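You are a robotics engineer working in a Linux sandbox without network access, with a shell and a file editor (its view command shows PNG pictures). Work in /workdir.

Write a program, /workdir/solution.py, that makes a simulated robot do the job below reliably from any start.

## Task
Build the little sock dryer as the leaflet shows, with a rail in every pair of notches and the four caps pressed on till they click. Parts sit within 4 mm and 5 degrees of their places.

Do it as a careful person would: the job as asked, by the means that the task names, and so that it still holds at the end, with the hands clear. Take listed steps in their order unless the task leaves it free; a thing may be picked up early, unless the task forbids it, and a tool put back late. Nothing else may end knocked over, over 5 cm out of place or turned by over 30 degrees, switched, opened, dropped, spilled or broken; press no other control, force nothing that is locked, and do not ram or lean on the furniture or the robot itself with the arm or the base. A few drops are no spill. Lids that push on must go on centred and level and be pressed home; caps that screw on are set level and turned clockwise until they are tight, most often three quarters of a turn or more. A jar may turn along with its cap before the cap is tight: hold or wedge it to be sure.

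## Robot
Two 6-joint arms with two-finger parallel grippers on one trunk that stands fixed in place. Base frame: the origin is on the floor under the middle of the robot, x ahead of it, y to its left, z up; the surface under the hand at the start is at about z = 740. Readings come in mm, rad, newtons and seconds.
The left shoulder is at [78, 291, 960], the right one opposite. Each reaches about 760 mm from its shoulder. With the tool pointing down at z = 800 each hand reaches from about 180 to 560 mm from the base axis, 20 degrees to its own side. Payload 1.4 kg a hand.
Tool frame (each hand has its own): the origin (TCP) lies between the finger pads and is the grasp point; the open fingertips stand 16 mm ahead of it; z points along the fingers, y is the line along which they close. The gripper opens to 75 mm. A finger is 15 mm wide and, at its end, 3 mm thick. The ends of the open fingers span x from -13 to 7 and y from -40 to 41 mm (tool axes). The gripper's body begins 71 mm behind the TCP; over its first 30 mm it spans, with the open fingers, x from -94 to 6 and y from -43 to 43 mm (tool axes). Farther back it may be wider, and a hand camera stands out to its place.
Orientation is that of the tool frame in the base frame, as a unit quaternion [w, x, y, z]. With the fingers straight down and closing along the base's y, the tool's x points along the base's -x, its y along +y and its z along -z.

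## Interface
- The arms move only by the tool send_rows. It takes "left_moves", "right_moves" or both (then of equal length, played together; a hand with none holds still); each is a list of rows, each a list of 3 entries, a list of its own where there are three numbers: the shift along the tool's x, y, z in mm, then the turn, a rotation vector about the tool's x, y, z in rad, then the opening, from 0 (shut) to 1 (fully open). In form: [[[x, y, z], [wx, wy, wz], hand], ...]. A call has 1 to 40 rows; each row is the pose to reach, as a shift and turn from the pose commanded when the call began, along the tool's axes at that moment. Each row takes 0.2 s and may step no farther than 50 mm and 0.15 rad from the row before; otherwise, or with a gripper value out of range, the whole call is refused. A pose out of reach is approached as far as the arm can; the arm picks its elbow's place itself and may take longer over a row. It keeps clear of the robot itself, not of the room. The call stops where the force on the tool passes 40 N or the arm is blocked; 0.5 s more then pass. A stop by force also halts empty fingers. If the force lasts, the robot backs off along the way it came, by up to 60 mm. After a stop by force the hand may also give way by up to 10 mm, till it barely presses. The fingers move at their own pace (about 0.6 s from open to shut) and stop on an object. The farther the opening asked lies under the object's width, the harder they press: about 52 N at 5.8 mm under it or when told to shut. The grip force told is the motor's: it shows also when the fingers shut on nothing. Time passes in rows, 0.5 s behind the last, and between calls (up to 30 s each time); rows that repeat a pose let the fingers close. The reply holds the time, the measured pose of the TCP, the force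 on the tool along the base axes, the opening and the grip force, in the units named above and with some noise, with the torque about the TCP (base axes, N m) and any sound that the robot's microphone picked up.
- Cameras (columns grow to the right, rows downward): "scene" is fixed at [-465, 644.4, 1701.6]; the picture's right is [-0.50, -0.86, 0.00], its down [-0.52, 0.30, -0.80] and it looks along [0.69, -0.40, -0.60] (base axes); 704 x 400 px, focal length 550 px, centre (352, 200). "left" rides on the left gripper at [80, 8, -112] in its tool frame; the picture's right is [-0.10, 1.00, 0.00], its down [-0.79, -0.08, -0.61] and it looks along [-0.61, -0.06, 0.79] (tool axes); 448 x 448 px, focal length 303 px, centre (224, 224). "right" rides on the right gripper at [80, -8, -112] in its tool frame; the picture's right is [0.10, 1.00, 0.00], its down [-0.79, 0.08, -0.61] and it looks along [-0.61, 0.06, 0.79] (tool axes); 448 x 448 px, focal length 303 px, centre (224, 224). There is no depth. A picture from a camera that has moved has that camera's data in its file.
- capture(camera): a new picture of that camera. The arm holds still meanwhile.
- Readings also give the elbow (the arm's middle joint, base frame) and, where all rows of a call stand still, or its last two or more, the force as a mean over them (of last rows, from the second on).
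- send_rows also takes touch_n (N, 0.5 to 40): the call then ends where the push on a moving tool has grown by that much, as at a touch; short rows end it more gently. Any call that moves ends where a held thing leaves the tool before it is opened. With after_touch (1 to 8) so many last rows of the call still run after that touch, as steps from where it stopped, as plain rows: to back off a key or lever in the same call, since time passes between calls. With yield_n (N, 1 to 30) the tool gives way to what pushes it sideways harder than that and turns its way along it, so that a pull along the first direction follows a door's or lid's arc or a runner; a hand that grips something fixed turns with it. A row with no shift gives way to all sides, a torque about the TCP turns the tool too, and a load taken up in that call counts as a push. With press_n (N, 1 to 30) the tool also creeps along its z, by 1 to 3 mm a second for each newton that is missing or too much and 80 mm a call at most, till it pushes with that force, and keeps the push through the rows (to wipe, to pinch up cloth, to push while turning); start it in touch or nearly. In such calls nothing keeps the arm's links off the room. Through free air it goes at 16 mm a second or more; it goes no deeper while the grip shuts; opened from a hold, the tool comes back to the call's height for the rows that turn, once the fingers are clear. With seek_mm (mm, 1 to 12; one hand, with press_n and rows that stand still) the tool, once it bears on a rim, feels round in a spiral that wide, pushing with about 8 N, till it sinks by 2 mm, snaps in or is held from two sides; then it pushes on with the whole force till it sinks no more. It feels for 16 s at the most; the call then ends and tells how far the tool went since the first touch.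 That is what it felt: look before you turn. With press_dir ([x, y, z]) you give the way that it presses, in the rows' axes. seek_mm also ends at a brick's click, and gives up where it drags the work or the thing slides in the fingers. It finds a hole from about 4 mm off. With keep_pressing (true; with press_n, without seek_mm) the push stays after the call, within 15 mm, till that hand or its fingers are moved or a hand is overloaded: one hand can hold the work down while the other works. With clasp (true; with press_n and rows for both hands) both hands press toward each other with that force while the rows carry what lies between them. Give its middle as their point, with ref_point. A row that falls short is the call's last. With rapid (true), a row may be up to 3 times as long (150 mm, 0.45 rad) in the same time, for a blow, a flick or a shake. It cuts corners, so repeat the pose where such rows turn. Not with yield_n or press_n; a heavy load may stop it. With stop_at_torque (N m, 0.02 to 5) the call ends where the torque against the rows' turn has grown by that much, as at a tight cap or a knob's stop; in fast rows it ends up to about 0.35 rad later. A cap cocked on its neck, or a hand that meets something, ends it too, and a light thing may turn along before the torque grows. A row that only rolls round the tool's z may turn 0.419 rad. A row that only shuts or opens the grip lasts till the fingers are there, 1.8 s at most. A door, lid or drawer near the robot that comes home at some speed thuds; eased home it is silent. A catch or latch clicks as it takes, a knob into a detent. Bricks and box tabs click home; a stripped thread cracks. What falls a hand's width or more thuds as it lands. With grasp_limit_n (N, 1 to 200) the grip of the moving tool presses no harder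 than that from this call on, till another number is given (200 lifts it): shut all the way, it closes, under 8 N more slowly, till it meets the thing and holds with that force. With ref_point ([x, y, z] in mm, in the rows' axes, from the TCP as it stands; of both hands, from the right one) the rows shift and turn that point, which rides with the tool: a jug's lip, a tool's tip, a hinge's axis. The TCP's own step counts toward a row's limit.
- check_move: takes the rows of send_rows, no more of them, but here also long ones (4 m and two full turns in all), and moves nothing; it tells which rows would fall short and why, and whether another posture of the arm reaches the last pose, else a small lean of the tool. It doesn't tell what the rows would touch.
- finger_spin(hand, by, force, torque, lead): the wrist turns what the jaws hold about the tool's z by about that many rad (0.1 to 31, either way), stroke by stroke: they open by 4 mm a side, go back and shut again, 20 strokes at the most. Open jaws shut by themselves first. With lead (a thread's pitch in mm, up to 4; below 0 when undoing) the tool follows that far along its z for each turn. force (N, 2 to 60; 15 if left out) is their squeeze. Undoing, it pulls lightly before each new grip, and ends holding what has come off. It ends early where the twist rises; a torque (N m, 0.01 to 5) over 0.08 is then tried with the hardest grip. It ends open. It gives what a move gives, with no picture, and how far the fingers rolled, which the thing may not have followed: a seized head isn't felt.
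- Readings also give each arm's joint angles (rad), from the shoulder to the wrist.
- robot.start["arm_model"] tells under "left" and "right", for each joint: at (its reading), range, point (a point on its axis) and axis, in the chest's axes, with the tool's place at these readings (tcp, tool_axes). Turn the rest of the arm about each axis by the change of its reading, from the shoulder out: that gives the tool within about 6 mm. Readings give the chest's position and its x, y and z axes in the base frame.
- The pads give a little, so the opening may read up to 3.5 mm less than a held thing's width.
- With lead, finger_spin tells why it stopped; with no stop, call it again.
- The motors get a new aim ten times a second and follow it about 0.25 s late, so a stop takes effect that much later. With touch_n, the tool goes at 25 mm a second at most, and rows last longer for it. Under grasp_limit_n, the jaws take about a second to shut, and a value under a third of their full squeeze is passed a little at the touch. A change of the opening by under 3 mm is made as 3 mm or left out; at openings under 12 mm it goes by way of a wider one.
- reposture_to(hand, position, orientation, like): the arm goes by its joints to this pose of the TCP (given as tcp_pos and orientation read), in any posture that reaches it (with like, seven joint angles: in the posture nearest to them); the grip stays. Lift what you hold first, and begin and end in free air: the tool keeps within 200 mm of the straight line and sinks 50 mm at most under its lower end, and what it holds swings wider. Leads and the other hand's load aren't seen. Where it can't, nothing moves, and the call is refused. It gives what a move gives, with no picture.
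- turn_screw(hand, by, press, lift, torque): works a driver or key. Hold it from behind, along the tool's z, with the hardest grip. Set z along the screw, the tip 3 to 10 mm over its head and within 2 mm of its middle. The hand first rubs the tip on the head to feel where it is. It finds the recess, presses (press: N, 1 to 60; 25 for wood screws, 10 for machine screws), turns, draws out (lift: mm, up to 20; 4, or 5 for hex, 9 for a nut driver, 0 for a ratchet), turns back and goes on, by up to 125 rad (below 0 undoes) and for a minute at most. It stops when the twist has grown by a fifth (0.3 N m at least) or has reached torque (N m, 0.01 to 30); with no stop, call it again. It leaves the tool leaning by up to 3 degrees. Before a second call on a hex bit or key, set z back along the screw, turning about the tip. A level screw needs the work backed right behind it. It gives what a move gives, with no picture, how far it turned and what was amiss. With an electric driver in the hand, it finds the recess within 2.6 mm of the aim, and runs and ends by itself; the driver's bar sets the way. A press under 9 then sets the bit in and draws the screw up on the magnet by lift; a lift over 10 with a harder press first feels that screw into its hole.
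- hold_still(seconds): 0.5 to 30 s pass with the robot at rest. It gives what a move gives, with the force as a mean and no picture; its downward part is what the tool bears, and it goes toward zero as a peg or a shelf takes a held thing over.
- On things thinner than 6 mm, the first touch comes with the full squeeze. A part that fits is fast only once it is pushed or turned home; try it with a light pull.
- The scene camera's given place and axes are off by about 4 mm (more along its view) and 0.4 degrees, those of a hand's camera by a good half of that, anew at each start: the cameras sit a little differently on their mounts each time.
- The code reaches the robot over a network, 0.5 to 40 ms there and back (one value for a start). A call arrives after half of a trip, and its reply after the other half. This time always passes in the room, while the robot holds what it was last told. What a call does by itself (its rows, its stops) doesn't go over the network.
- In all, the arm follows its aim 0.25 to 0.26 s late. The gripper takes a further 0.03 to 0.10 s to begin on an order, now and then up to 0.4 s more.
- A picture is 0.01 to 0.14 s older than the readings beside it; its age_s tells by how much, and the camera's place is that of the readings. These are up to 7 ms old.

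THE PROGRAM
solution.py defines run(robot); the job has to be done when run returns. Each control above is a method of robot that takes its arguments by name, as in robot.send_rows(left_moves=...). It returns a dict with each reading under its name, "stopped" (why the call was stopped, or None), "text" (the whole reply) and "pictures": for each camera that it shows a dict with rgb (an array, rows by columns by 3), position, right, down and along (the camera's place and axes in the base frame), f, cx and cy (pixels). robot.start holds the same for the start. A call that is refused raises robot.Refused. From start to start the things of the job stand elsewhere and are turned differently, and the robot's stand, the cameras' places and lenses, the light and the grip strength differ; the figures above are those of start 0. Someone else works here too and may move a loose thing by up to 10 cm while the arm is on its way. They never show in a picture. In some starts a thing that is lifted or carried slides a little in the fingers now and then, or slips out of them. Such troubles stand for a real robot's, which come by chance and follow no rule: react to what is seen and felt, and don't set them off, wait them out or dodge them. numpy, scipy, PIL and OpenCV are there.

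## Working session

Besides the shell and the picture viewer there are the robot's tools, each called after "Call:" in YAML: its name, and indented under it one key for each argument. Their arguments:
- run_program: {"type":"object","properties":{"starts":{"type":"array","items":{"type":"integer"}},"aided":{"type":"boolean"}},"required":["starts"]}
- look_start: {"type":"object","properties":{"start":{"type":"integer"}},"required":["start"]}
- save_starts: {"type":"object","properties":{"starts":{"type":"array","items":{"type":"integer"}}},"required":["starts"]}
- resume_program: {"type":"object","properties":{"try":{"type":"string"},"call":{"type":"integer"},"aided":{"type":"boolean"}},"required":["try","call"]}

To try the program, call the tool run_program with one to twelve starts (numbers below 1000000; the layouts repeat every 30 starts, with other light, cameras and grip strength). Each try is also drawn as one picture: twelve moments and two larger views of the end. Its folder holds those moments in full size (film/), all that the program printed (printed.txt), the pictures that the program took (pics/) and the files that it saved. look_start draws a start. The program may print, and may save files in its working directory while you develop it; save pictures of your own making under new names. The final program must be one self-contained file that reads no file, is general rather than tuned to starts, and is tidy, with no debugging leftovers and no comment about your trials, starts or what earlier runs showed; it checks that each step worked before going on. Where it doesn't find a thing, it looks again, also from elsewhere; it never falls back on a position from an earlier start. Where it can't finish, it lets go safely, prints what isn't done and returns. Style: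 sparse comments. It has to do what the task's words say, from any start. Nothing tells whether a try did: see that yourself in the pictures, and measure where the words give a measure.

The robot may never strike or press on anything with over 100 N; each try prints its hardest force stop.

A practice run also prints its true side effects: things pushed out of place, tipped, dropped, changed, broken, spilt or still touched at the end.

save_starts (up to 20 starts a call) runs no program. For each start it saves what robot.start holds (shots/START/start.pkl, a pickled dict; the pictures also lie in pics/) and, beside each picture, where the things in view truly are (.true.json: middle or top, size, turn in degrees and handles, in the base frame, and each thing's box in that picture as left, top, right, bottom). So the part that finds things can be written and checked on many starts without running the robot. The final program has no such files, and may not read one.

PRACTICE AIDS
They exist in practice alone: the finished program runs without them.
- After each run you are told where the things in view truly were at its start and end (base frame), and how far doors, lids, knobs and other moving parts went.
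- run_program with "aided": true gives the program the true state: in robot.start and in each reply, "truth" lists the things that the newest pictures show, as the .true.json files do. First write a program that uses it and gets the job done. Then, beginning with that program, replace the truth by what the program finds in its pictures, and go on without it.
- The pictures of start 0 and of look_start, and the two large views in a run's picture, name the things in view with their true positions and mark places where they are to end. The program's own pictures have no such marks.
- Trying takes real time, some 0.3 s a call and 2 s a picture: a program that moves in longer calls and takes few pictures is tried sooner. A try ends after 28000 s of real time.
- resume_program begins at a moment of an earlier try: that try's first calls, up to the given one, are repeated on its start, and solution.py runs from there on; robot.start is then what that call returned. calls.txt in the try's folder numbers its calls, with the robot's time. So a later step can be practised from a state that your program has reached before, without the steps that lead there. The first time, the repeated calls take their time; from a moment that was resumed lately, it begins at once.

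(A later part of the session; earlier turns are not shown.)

View /workdir/v/m.png

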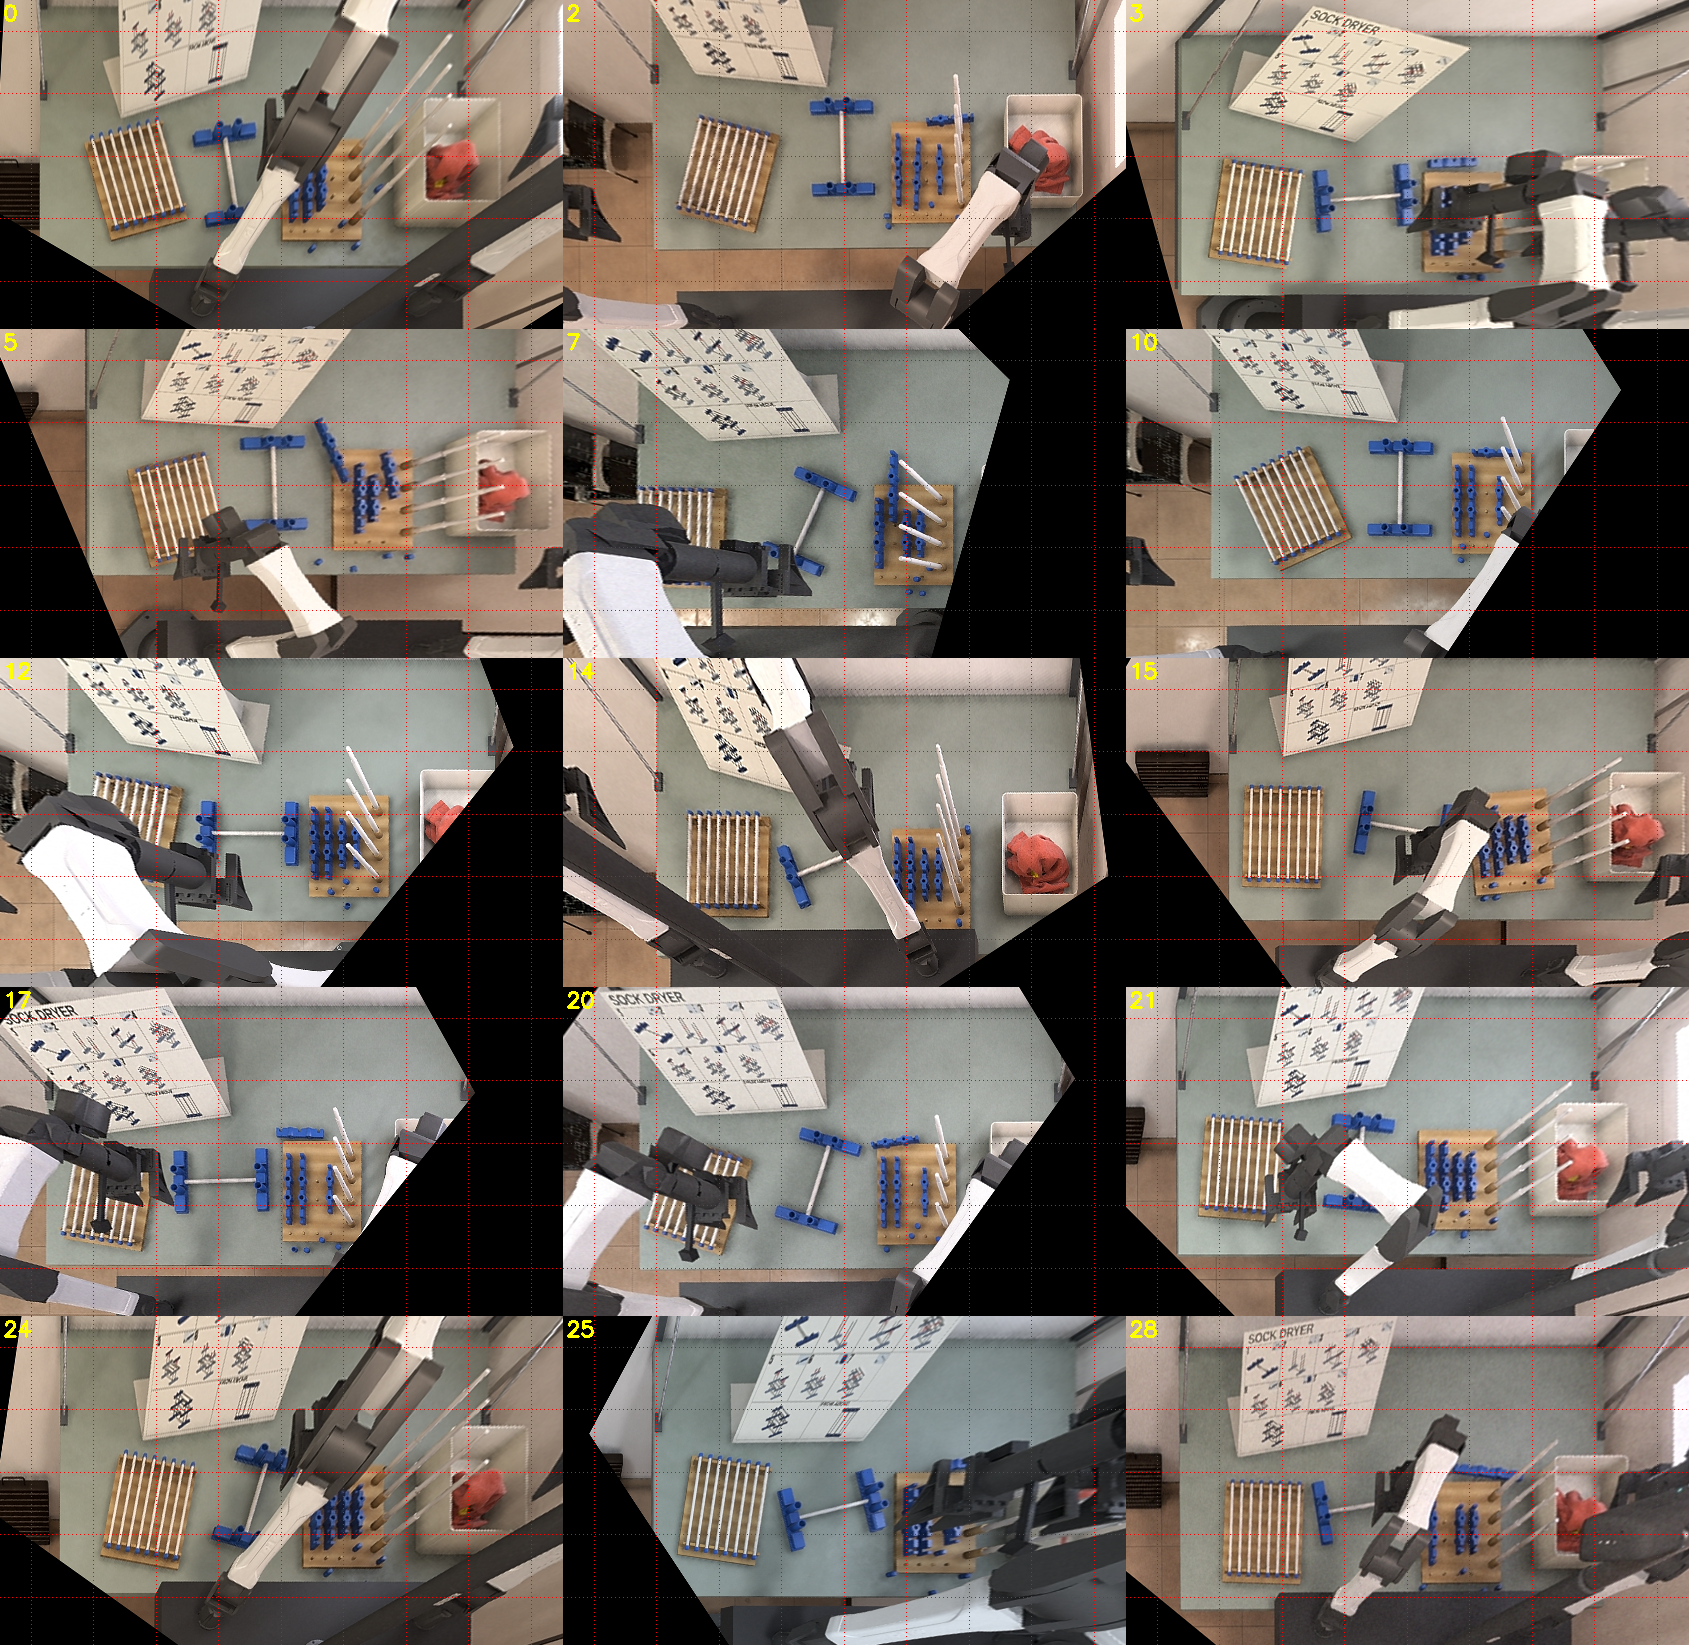

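```bash
cd /workdir; ls -la . dev runs v 2>/dev/null | head -100; cat solution.py
```

```text
.:
total 52
drwxr-xr-x  9 agent agent 4096 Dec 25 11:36 .
drwxr-xr-x 22 root  root  4096 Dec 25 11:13 ..
drwxr-xr-x  2 agent agent 4096 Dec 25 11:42 dev
-rw-r--r--  1 agent agent 1202 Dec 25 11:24 k0.py
-rw-r--r--  1 agent agent  589 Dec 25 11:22 mont.py
drwxr-xr-x  2 agent agent 4096 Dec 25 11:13 pics
drwxr-xr-x  8 agent agent 4096 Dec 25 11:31 runs
drwxr-xr-x 32 agent agent 4096 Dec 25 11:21 shots
-rw-r--r--  1 agent agent 2321 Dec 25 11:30 solution.py
drwxr-xr-x  2 agent agent 4096 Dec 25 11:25 src
drwxr-xr-x  3 agent agent 4096 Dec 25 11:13 start0
drwxr-xr-x  2 agent agent 4096 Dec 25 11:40 v

dev:
total 82460
drwxr-xr-x 2 agent agent     4096 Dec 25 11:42 .
drwxr-xr-x 9 agent agent     4096 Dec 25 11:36 ..
-rw-r--r-- 1 agent agent      539 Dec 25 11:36 c1.py
-rw-r--r-- 1 agent agent     2011 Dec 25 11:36 c2.py
-rw-r--r-- 1 agent agent 84363030 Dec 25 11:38 c3.pkl
-rw-r--r-- 1 agent agent     1470 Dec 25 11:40 c3.py
-rw-r--r-- 1 agent agent        0 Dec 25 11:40 c4.pkl
-rw-r--r-- 1 agent agent      752 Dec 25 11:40 c4.py
-rw-r--r-- 1 agent agent     5382 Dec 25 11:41 c4_1.pkl
-rw-r--r-- 1 agent agent     5382 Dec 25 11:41 c4_2.2.pkl
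-rw-r--r-- 1 agent agent     2811 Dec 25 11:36 cal0.py
-rw-r--r-- 1 agent agent     5589 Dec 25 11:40 geo0.py
-rw-r--r-- 1 agent agent     4648 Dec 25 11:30 kin0.py
-rw-r--r-- 1 agent agent     3927 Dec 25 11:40 models0.py
-rw-r--r-- 1 agent agent     1207 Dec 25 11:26 mont.py
-rw-r--r-- 1 agent agent      703 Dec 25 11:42 top.py

runs:
total 32
drwxr-xr-x 8 agent agent 4096 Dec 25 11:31 .
drwxr-xr-x 9 agent agent 4096 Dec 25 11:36 ..
drwxr-xr-x 3 agent agent 4096 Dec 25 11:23 004_start2
drwxr-xr-x 4 agent agent 4096 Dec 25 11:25 005_start0
drwxr-xr-x 4 agent agent 4096 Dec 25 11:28 006_start0
drwxr-xr-x 4 agent agent 4096 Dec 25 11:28 006_start2
drwxr-xr-x 4 agent agent 4096 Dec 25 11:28 006_start3
drwxr-xr-x 4 agent agent 4096 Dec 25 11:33 007_start0

v:
total 22028
drwxr-xr-x 2 agent agent    4096 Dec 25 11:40 .
drwxr-xr-x 9 agent agent    4096 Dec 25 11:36 ..
-rw-r--r-- 1 agent agent    4288 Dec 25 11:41 g1.txt
-rw-r--r-- 1 agent agent    1333 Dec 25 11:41 g2.txt
-rw-r--r-- 1 agent agent 3089424 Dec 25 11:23 hands.png
-rw-r--r-- 1 agent agent  713826 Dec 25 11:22 leaf0.png
-rw-r--r-- 1 agent agent 1265700 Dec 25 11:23 leaf8.png
-rw-r--r-- 1 agent agent 3857519 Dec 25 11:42 m.png
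-rw-r--r-- 1 agent agent  996023 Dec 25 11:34 m2.png
-rw-r--r-- 1 agent agent 2351955 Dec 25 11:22 scenes0.png
-rw-r--r-- 1 agent agent 2592975 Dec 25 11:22 scenes1.png
-rw-r--r-- 1 agent agent 2729256 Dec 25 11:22 scenes2.png
-rw-r--r-- 1 agent agent 2510765 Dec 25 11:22 scenes3.png
-rw-r--r-- 1 agent agent 2404025 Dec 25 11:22 scenes4.png
exec(open('/workdir/dev/kin0.py').read())
def run(robot):
    d=Dev(robot);L,R='left','right'
    def look(h,M,tag=''):
        if d.go(h,M) is not None: d.pic(h,tag)
    yaw=np.radians(9);B=T(Rz(yaw),[541,163,740]);p=lambda x,y,z:(B@[x,y,z,1])[:3]
    d.go(L,T(tool(0,0),[380,170,900]))
    for at,hd,tl,q in [((50,0,20),9,0,p(-130,35,40)),((50,0,20),9,-15,p(-130,0,40)),((30,0,25),9,30,p(-130,0,30)),((30,0,60),9,35,p(-130,0,20)),((50,0,30),-81,0,p(-130,70,30)),((30,0,40),-81,25,p(-130,70,20)),((40,0,40),-40,15,p(-130,35,30)),((40,0,60),50,15,p(-130,-35,30))]:
        look(L,aim(L,q,hd,tl,at),'base')
    d.go(L,T(tool(0,0),[380,300,900]))
    for at,hd,tl,q in [((50,0,25),16,0,[400,380,775]),((30,0,30),16,30,[400,380,775]),((40,0,30),100,10,[410,330,775])]:
        look(L,aim(L,q,hd,tl,at),'rail')
    d.go(L,T(tool(0,0),[300,300,950]))
    d.go(R,T(tool(0,20),[250,-400,1080]));d.go(R,T(tool(30,20),[250,-100,1080]));d.go(R,T(tool(30,0),[380,-60,900]))
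    for at,hd,tl,q in [((55,0,25),0,0,[460,-68,777]),((55,0,25),0,-15,[440,-68,777]),((45,0,30),90,0,[460,-68,777]),((45,0,30),90,0,[420,-25,777]),((45,0,30),90,0,[500,-25,777])]:
        look(R,aim(R,q,hd,tl,at),'arm')
    d.go(R,T(tool(30,0),[350,-60,900]))
    for at,hd,tl,q in [((45,0,25),30,0,[290,-100,750]),((35,0,30),30,25,[290,-100,750])]:
        look(R,aim(R,q,hd,tl,at),'cap')
    d.go(R,T(tool(30,0),[280,-100,950]));d.go(R,T(tool(30,20),[250,-100,1080]))
    d.go(R,T(tool(10,20),[330,-220,1080]))
    for at,hd,tl,q in [((45,0,15),10,15,[390,-220,1002]),((45,0,20),50,15,[390,-220,1002])]:
        look(R,aim(R,q,hd,tl,at),'up')
    d.go(R,T(tool(0,20),[250,-400,1080]))
    d.go(L,T(tool(0,0),[380,170,900]))
    for at,hd,tl,q in [((30,0,40),-90,30,[440,-25,765]),((30,0,50),-90,42,[440,-25,765]),((30,0,50),-90,42,[490,-25,765])]:
        look(L,aim(L,q,hd,tl,at),'armside')
    d.go(L,T(tool(0,0),[380,170,900]))
    d.go(L,T(tool(-20,10),[330,200,980]))
    d.go(R,T(tool(30,20),[250,-100,1080]));d.go(R,T(tool(90,60),[330,-40,1100]));d.pic(R,'hand')
    d.go(L,T(tool(-90,10),[330,240,980]));d.pic(R,'hand');d.pic(L,'hand')
    d.go(L,T(tool(60,10),[330,240,980]));d.pic(R,'hand')
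    d.go(L,T(tool(0,0),[330,240,1000]));d.pic(R,'hand');d.pic('scene')
    d.grip[L]=0;d.send(L,[d.cmd[L]]*4);d.pic(L,'shut');d.pic(R,'hand')
    d.save()
```

```bash
cd /workdir; cat dev/kin0.py; cat dev/geo0.py; cat dev/models0.py
```

```text
import numpy as np, time, pickle, os, sys
from scipy.spatial.transform import Rotation as Rot
np.set_printoptions(precision=3,suppress=True,linewidth=160)
def Rx(a): c,s=np.cos(a),np.sin(a); return np.array([[1,0,0],[0,c,-s],[0,s,c]])
def Ry(a): c,s=np.cos(a),np.sin(a); return np.array([[c,0,s],[0,1,0],[-s,0,c]])
def Rz(a): c,s=np.cos(a),np.sin(a); return np.array([[c,-s,0],[s,c,0],[0,0,1]])
R0=np.diag([-1.,1,-1])
ROOT={'left':np.array([60,300,960.]),'right':np.array([60,-300,960.])}
LO=np.array([-2.5,-1.536,-1.536,-3.107,-1.536,-2.059]);HI=np.array([2.5,2.059,1.484,-0.035,1.536,2.059])
def T(R,p):
    M=np.eye(4);M[:3,:3]=R;M[:3,3]=p;return M
def fk(h,a):
    R=Rz(a[0]);p=ROOT[h]+R@[20,0,0]
    R=R@Ry(a[1]);p=p+R@[0,0,264]
    R=R@Ry(a[2]);p=p+R@[245,0,60]
    R=R@Ry(a[3]);p=p+R@[0,0,-74]
    R=R@Rx(a[4])@Rz(a[5])@R0
    return T(R,p+R@[44,0,166.3])
def ik(h,M):
    R=M[:3,:3];W=M[:3,3]-R@[44,0,166.3]-ROOT[h]
    a1=np.arctan2(W[1],W[0]);Q=Rz(-a1)@R@R0
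    a5=np.arcsin(np.clip(-Q[1,2],-1,1));p=np.arctan2(Q[0,2],Q[2,2]);a6=np.arctan2(Q[1,0],Q[1,1])
    x=np.hypot(W[0],W[1])-20+74*np.sin(p);z=W[2]+74*np.cos(p)
    L1,L2=264,np.hypot(245,60);d=np.hypot(x,z);c=(d*d-L1*L1-L2*L2)/(2*L1*L2)
    if abs(c)>1: return None
    e=np.arccos(c);a2=np.arctan2(x,z)-np.arctan2(L2*np.sin(e),L1+L2*np.cos(e));a3=e-np.arctan2(245,60)
    a=np.array([a1,a2,a3,p-a2-a3,a5,a6])
    return a if (a>=LO).all() and (a<=HI).all() else None
def ang(h,q):
    s=1 if h=='left' else -1
    return np.array([-s*q[0],q[1],q[3]-np.pi/2,q[4]-np.pi/2,s*(q[5]-np.pi/2),s*q[6]])
def tool(head,tilt): return Rz(np.radians(head))@Ry(-np.radians(tilt))@R0
def read(r,h):
    w,x,y,z=r[h+'_orientation'];return T(Rot.from_quat([x,y,z,w]).as_matrix(),r[h+'_tcp_pos'])
def quat(R):
    x,y,z,w=Rot.from_matrix(R).as_quat();return [float(w),float(x),float(y),float(z)]
def lookpose(h,target,dist,head,tilt):
    R=tool(head,tilt);s=1 if h=='left' else -1
    d=np.array([-0.42,-0.06*s,0.9]);d/=np.linalg.norm(d)
    cam=np.array(target)-dist*(R@d)
    return T(R,cam-R@[80,8*s,-112])
def chain(h,a):
    R=Rz(a[0]);P=[ROOT[h]];A=[np.array([0,0,1.])]
    p=ROOT[h]+R@[20,0,0];P.append(p);A+= [R[:,1]]*3
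    R=R@Ry(a[1]);p=p+R@[0,0,264];P.append(p)
    R=R@Ry(a[2]);p=p+R@[245,0,60];P.append(p)
    R=R@Ry(a[3]);p=p+R@[0,0,-74];P+=[p,p];A.append(R[:,0])
    R=R@Rx(a[4]);A.append(R[:,2])
    return np.array(P),np.array(A)
def jac(h,a,p=None):
    P,A=chain(h,a)
    if p is None: p=fk(h,a)[:3,3]
    return np.vstack([np.cross(A,p-P).T,A.T])
def rv(R): return Rot.from_matrix(R).as_rotvec()
def joints(r,h):
    a0=ang(h,r[h+'_joint angles']);M=read(r,h);N=fk(h,a0);J=jac(h,a0)
    e=np.r_[M[:3,3]-N[:3,3],rv(M[:3,:3]@N[:3,:3].T)];w=np.r_[[1/.1]*3,[1/.001]*3]
    return a0+np.linalg.lstsq(np.vstack([J*w[:,None],np.eye(6)/.001]),np.r_[e*w,np.zeros(6)],rcond=None)[0]
DEAD=np.array([.006,.022,.016,.018,.018,.019])
class Dev:
    def __init__(s,robot):
        s.robot=robot;s.cmd={};s.a={};s.grip={'left':1,'right':1};s.log=[];s.r=robot.start;s.n=0
        for h in ('left','right'): s.sync(h)
    def note(s,r):
        s.n+=1
        if 'clock' in r:
            s.r=r
            for h in ('left','right'): s.a[h]=joints(r,h)
        return r
    def sync(s,h):
        M=read(s.r,h);s.cmd[h]=ik(h,M)
        return s.note(s.robot.reposture_to(hand=h,position=M[:3,3].tolist(),orientation=quat(M[:3,:3])))
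    def send(s,h,A,**k):
        for i in range(0,len(A),40):
            out=[]
            for a in A[i:i+40]:
                D=np.linalg.inv(fk(h,s.cmd[h]))@fk(h,a);out.append([D[:3,3].tolist(),rv(D[:3,:3]).tolist(),s.grip[h]])
            s.cmd[h]=np.array(A[i:i+40][-1]);r=s.note(s.robot.send_rows(**{h+'_moves':out},**k))
            s.log.append(('send',h,np.array(A[i:i+40]),s.a[h].copy(),r))
            if r['stopped']: print('stopped',r['stopped']);break
        return r
    def go(s,h,M,step=1,**k):
        a=ik(h,M) if M.shape==(4,4) else M
        if a is None: print('no ik',M[:3,3]);return None
        c=a+DEAD*np.clip((a-s.a[h])/.004,-1,1);c0=s.cmd[h]
        J=jac(h,a);d=c-c0;n=int(max(np.abs(J[:3])@np.abs(d))/45/step+np.abs(d).sum()/.14/step*.5)+1
        n=max(n,int(np.abs(d).sum()/.14)+1)
        return s.send(h,[c0+d*(i+1)/n for i in range(n)]+[c],**k)
    def pic(s,c,tag=''):
        r=s.note(s.robot.capture(camera=c))
        s.log.append(('pic',c,tag,{h:s.a[h].copy() for h in s.a},{h:s.cmd[h].copy() for h in s.a},r,s.r,s.n))
    def save(s): pickle.dump(s.log,open('log.pkl','wb'))
def aim(h,target,head,tilt,at=(35,0,-5),roll=0):
    R=tool(head,tilt)@Rx(np.radians(roll));return T(R,np.array(target)-R@np.array(at,float))
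import cv2
from scipy import ndimage
BLUE,WHITE,WOOD,DARK=0,1,2,3
def unit(v): return v/np.maximum(np.linalg.norm(v,axis=-1,keepdims=True),1e-9)
def xf(M,P): return P@M[:3,:3].T+M[:3,3]
class Solid:
    def __init__(s,rings,colour):
        V=s.V=np.array(rings,float);s.colour=colour;k,n=V.shape[:2];mid=V.mean((0,1));W=np.roll(V,-1,1)
        side=unit(np.cross(W[1:]-V[:-1],V[1:]-W[:-1]));side*=np.sign(((V[:-1]-mid)*side).sum(-1,keepdims=True))
        ends=[unit(np.cross(V[i]-V[i].mean(0),W[i]-V[i].mean(0)).sum(0)) for i in (0,-1)]
        ends=[e*np.sign((V[i,0]-mid)@e) for e,i in zip(ends,(0,-1))]
        F=np.concatenate([np.tile(ends[0],(1,n,1)),side,np.tile(ends[1],(1,n,1))])
        f=lambda *x:np.concatenate([y.reshape(-1,3) for y in x])
        s.A,s.B,s.N1,s.N2=f(V,V[:-1]),f(W,V[1:]),f(F[:-1],side),f(F[1:],np.roll(side,1,1))
        s.N=f(side,ends[0],ends[1]);s.d=(s.N@f(V).T).max(1);s.pts=f(V)
def ring(r,z,n=24,c=(0,0)):
    t=np.arange(n)*2*np.pi/n;r=r*2/(1+np.cos(np.pi/n))
    return np.c_[c[0]+r*np.cos(t),c[1]+r*np.sin(t),np.full(n,z)]
def lathe(prof,colour,c=(0,0),axes=(0,1,2),n=24): return Solid([ring(r,z,n,c)[:,axes] for r,z in prof],colour)
def box(x0,x1,y0,y1,z0,z1,colour): return Solid([[(x0,y0,z),(x1,y0,z),(x1,y1,z),(x0,y1,z)] for z in (z0,z1)],colour)
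def pillow(cx,cy,hx,hy,z0,z1,r,colour):
    def lay(q,z): return [(cx+sx*(hx-r)+q*np.cos(t),cy+sy*(hy-r)+q*np.sin(t),z) for k,(sx,sy) in enumerate(((1,1),(-1,1),(-1,-1),(1,-1))) for t in np.pi/2*(k+np.arange(4)/3)]
    ts=np.arange(4)*np.pi/6.5
    return Solid([lay(r*np.cos(t),z0+r-r*np.sin(t)) for t in ts[::-1]]+[lay(r*np.cos(t),z1-r+r*np.sin(t)) for t in ts],colour)
class Shape:
    def __init__(s,solids,rims=(),like=None,gap=3.):
        s.solids=solids
        A,B,N1,N2=([getattr(x,k) for x in solids] for k in ('A','B','N1','N2'))
        own=[np.full(len(x.A),i) for i,x in enumerate(solids)];col=[np.full(len(x.A),x.colour) for x in solids]
        for r,z,c,up in rims:
            V=ring(r,z,24,c);W=np.roll(V,-1,0);A.append(V);B.append(W);n=np.tile([0,0,up*1.],(24,1))
            N1.append(n);N2.append(n);own.append(np.full(24,-1));col.append(np.full(24,BLUE))
        A,B,N1,N2,own,col=map(np.concatenate,(A,B,N1,N2,own,col))
        if like is None:
            m=np.ceil(np.linalg.norm(B-A,axis=1)/gap).astype(int);e=np.repeat(np.arange(len(m)),m)
            t=np.concatenate([(np.arange(k)+.5)/k for k in m if k]);P=A[e]+t[:,None]*(B-A)[e];keep=np.ones(len(e),bool)
            for i,x in enumerate(solids): keep&=((P@x.N.T-x.d).max(1)>.05)|(own[e]==i)|(own[e]<0)
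            s.e,s.t=e[keep],t[keep]
        else: s.e,s.t=like.e,like.t
        e=s.e;s.P=A[e]+s.t[:,None]*(B-A)[e];s.D=unit(B-A)[e];s.N1=N1[e];s.N2=N2[e];s.colour=col[e];s.rim=own[e]<0
        s.sharp=(s.N1*s.N2).sum(1)<.5
        s.len=(np.linalg.norm(B-A,axis=1)/np.maximum(np.ceil(np.linalg.norm(B-A,axis=1)/gap),1))[e]
class View:
    def __init__(s,p):
        s.rgb=p['rgb'];s.f=p['f'];s.c=np.array([p['cx'],p['cy']])-.5
        u,_,v=np.linalg.svd(np.c_[p['right'],p['down'],p['along']]);s.M=T(u@v,p['position'])
        s.img=cv2.GaussianBlur(s.rgb.astype(np.float32),(0,0),.6)
        s.h,s.w=s.rgb.shape[:2];s.lin=cv2.GaussianBlur((s.rgb.astype(np.float32)/255)**float(os.environ.get("GAM",2.2)),(0,0),.6)
        I=s.img+8;s.blue=np.clip((np.log(I[...,2]/np.sqrt(I[...,0]*I[...,1]))-.1)/.2,0,1)
    def px(s,C): return C[...,:2]/C[...,2:]*s.f+s.c
    def at(s,img,uv): return cv2.remap(img,uv.astype(np.float32),None,cv2.INTER_LINEAR,borderMode=cv2.BORDER_REPLICATE)
def hidden(C,scene):
    """C: points in the camera frame; scene: (pose in camera frame, shape)."""
    hid=np.zeros(len(C),bool);uv=C[:,:2]/C[:,2:];L=np.linalg.norm(C,axis=1)
    for M,sh in scene:
        for x in sh.solids:
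            V=xf(M,x.pts)
            if V[:,2].max()<5: continue
            if V[:,2].min()>5:
                q=V[:,:2]/V[:,2:];i=np.flatnonzero(((uv>q.min(0))&(uv<q.max(0))).all(1)&~hid&(C[:,2]>V[:,2].min()))
            else: i=np.flatnonzero(~hid)
            if not len(i): continue
            N=x.N@M[:3,:3].T;d=x.d+N@M[:3,3]-.12;k=C[i]@N.T
            with np.errstate(all='ignore'): t=d/k
            lo=np.where(k<0,t,0).max(1);hi=np.where(k>0,t,1).min(1)
            hid[i[lo<np.minimum(hi,1-.3/L[i])]]=True
    return hid
def edges(v,M,sh,scene):
    C=xf(M,sh.P);n1=sh.N1@M[:3,:3].T;n2=sh.N2@M[:3,:3].T
    f1=(C*n1).sum(1)<0;f2=(C*n2).sum(1)<0;sil=f1!=f2
    i=np.flatnonzero((sil|(f1&f2&(sh.sharp|sh.rim)))&(C[:,2]>20))
    uv=v.px(C[i]);i=i[(uv>3).all(1)&(uv<(v.w-4,v.h-4)).all(1)]
    i=i[~hidden(C[i],scene)];C=C[i]
    n=np.cross(C,sh.D[i]@M[:3,:3].T);n*=np.where((n*(n1+n2)[i]).sum(1)<0,-1,1)[:,None]
    return i,unit(n[:,:2]),sil[i]
def search(v,uv,n,R,colour,sil):
    s=np.arange(-R-2,R+2.01,.5);P=uv[:,None]+s[None,:,None]*n[:,None]
    I0=v.at(v.lin,P);I=np.sqrt(v.at(v.img,P)+4);b=v.at(v.blue,P)
    g=np.linalg.norm(I[:,2:]-I[:,:-2],axis=2)[:,2:-2];db=(b[:,:-6]-b[:,6:]);s=s[3:-3]
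    w=np.where(((colour==BLUE)&sil)[:,None],.35+np.clip(db,-.3,1),1)
    w=w*np.where((colour==BLUE)[:,None],.1+np.maximum(b[:,:-6],b[:,6:]*~sil[:,None]),1)
    peak=(g[:,1:-1]>=g[:,:-2])&(g[:,1:-1]>g[:,2:])
    sc=np.minimum(g,2.5)[:,1:-1]*w[:,1:-1]*peak*np.exp(-.5*(s[1:-1]/(.7*R))**2)
    k=sc.argmax(1)+1;r=np.arange(len(k));m=g[r,k];c=k+3;L=I0[r[:,None],np.clip(c[:,None]+np.arange(-4,5),0,I0.shape[1]-1)];dl=np.diff(L,axis=1);u=dl[:,3]+dl[:,4];q=np.maximum((dl*u[:,None]).sum(2),0)**2;off=(q*(np.arange(8)-3.5)).sum(1)/(q.sum(1)+1e-12)*.5
    return s[k]+off,np.where(sc.max(1)>0,m,0)
G=dict(fx=131,pw=18,pl=100,pt=6,pr=2,bx=541,by0=163,byaw=9,by=71.5,bw=16,bl=26,bh=18,br=3,cw=16,cl=15,ch=22,cr=3,sy=30,sr=13,sh=40,si=10.3,tr=6,tz=14,
 aw=6,ah=26,hr=12,hw=7,hn=5.7,nz=13,nw=4.6,nt=7.5,nc=21,n1=62,n2=96,wl=109,nl=74,m1=62,
 r1=8,r2=6.5,r3=5,z1=140,z2=225,z3=251,uc=1.5,rr=4,kr=6.5,k0=137,k1=139,k2=149,k3=151,kc=4.5,
 capr=9,caph=20,capc=3,capt=5.5,capi=6)
def base_shape(g,like=None):
    S=[lathe([(g['tr'],-g['fx']),(g['tr'],g['fx'])],WHITE,(0,g['tz']),(2,0,1))];rims=[]
    for x in (-g['fx'],g['fx']):
        S+=[pillow(x,0,g['pw'],g['pl'],g['pz'],g['pt'],g['pr'],BLUE),pillow(x,0,g['cw'],g['cl'],g['bz'],g['ch'],g['cr'],BLUE)]
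        for s in (-1,1):
            S+=[pillow(x,s*g['by'],g['bw'],g['bl'],g['bz'],g['bh'],g['br'],BLUE),lathe([(g['sr'],g['pt']-1),(g['sr'],g['sh'])],BLUE,(x,s*g['sy']))]
            rims.append((g['si'],g['sh'],(x,s*g['sy']),1))
    return Shape(S,rims,like)
def arm_shape(g,wide,like=None):
    L=g['wl'] if wide else g['nl'];N=[-g['n2'],-g['n1'],0,g['n1'],g['n2']] if wide else [-g['m1'],0,g['m1']]
    w,h=g['aw'],g['ah'];S=[box(-L,L,-w,w,0,g['nz'],BLUE)];rims=[]
    for a,b in zip([None]+N,N+[None]):
        p=[(-L,h),(-L,g['nz'])] if a is None else [(a+g['nt'],h),(a+g['nw'],g['nc']),(a+g['nw'],g['nz'])]
        p+=[(L,g['nz']),(L,h)] if b is None else [(b-g['nw'],g['nz']),(b-g['nw'],g['nc']),(b-g['nt'],h)]
        S.append(Solid([[(x,y,z) for x,z in p] for y in (-w,w)],BLUE))
    for x in (-g['sy'],g['sy']):
        S.append(lathe([(g['hr'],0),(g['hr'],h)],BLUE,(x,0)));rims.append((g['hw'] if wide else g['hn'],h,(x,0),1))
    return Shape(S,rims,like)
def upright_shape(g,like=None):
    return Shape([lathe([(g['r1']-1,0),(g['r1'],1),(g['r1'],g['z1'])],WHITE),lathe([(g['r2'],g['z1']-1),(g['r2'],g['z2'])],WHITE),lathe([(g['r3'],g['z2']-1),(g['r3'],g['z3']-g['uc']),(g['r3']-g['uc'],g['z3'])],WHITE)],(),like)
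def rail_shape(g,like=None):
    return Shape([lathe([(g['rr'],-145),(g['rr'],145)],WHITE,(0,0),(2,0,1))]+[lathe([(g['kc'],s*g['k0']),(g['kr'],s*g['k1']),(g['kr'],s*g['k2']),(g['kc'],s*g['k3'])],BLUE,(0,0),(2,0,1)) for s in (-1,1)],(),like)
def cap_shape(g,like=None):
    return Shape([lathe([(g['capr'],0),(g['capr'],g['caph']-g['capc']),(g['capt'],g['caph'])],BLUE)],[(g['capi'],0,(0,0),-1)],like,2.)

G.update(fx=130,pw=19,pz=1,pt=8,pr=2.5,bz=4,by=71,bw=17.5,bl=27,bh=20,br=5,cw=15,cl=16.7,ch=24,cr=3.5,sy=29,sr=12.5,sh=40,si=9.9,tr=6,tz=9,n1=60,m1=60,n2=95,
 wx0=-165,wx1=135,wy0=-25,wy1=220,wt=11,wr=12,wh=40,px=-135,py=95,pd=34,pgr=4,pgh=22,tx=160,ty=125,tt=10,kx=130,kw=4,kh=32,ky=122,tyaw=16,trx=522,try_=464,rz=770.5)
def board_shape(g,like=None):
    S=[box(g['wx0'],g['wx1'],g['wy0'],g['wy1'],0,g['wt'],WOOD)]
    S+=[lathe([(g['wr'],g['wt']-1),(g['wr'],g['wh'])],WOOD,(x,0)) for x in (-105,-35,35,105)]
    S+=[lathe([(g['pgr'],g['wt']-1),(g['pgr'],g['pgh'])],WOOD,(g['px'],g['py']+k*g['pd'])) for k in range(4)]
    return Shape(S,(),like)
def tray_shape(g,like=None):
    return Shape([box(-g['tx'],g['tx'],-g['ty'],g['ty'],0,g['tt'],WOOD)]+[box(s*g['kx']-g['kw'],s*g['kx']+g['kw'],-g['ky'],g['ky'],g['tt']-1,26.5,WOOD) for s in (-1,1)],(),like)
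G.update(py=66,pd=43,px=-135,wy0=-40,wy1=215,wx0=-160,z1=122,z2=219,wh=41,r1=7.8,r2=6.2,r3=4.8,k0=138,k1=140,kh=32)
G.update(fx=130.14,pw=18.76,pl=99.98,pz=0,pt=6.8,by=70.43,bw=17.83,bl=27.04,bh=18.58,br=6,cw=14.93,cl=16.66,ch=22.47,sy=29.02,sr=12.38,sh=38.26,si=9.81,tr=6.08,tz=7.53,bx=540.57,by0=163.55,byaw=8.67,aw=6.04,ah=24.77,hr=11.5,hw=6.4,hn=4.63,nz=12.1,nw=4.47,nt=7.13,nc=21.04,n1=60.22,n2=95.12,wl=108.76,nl=73.65,m1=60.07,r1=8.07,r2=6.6,r3=5.11,z1=113.71,z2=214.73,z3=250.32,uc=1.33,rr=4.13,kr=6.46,k0=138.24,k1=140.48,k2=148.44,k3=150.07,kc=3.86,wx0=-159.91,wx1=139.28,wy0=-30.09,wy1=219.55,wt=8.86,wr=12.29,wh=45.87,px=-135.04,py=65.81,pd=43.05,pgr=3.47,pgh=17.59,tx=159.15,ty=124.87,tt=7.95,kx=130.48,tyaw=15.69,trx=520.96,try_=465.34,rz=769.09,az=751,uz=751,bz=3,GAM=.5)
```

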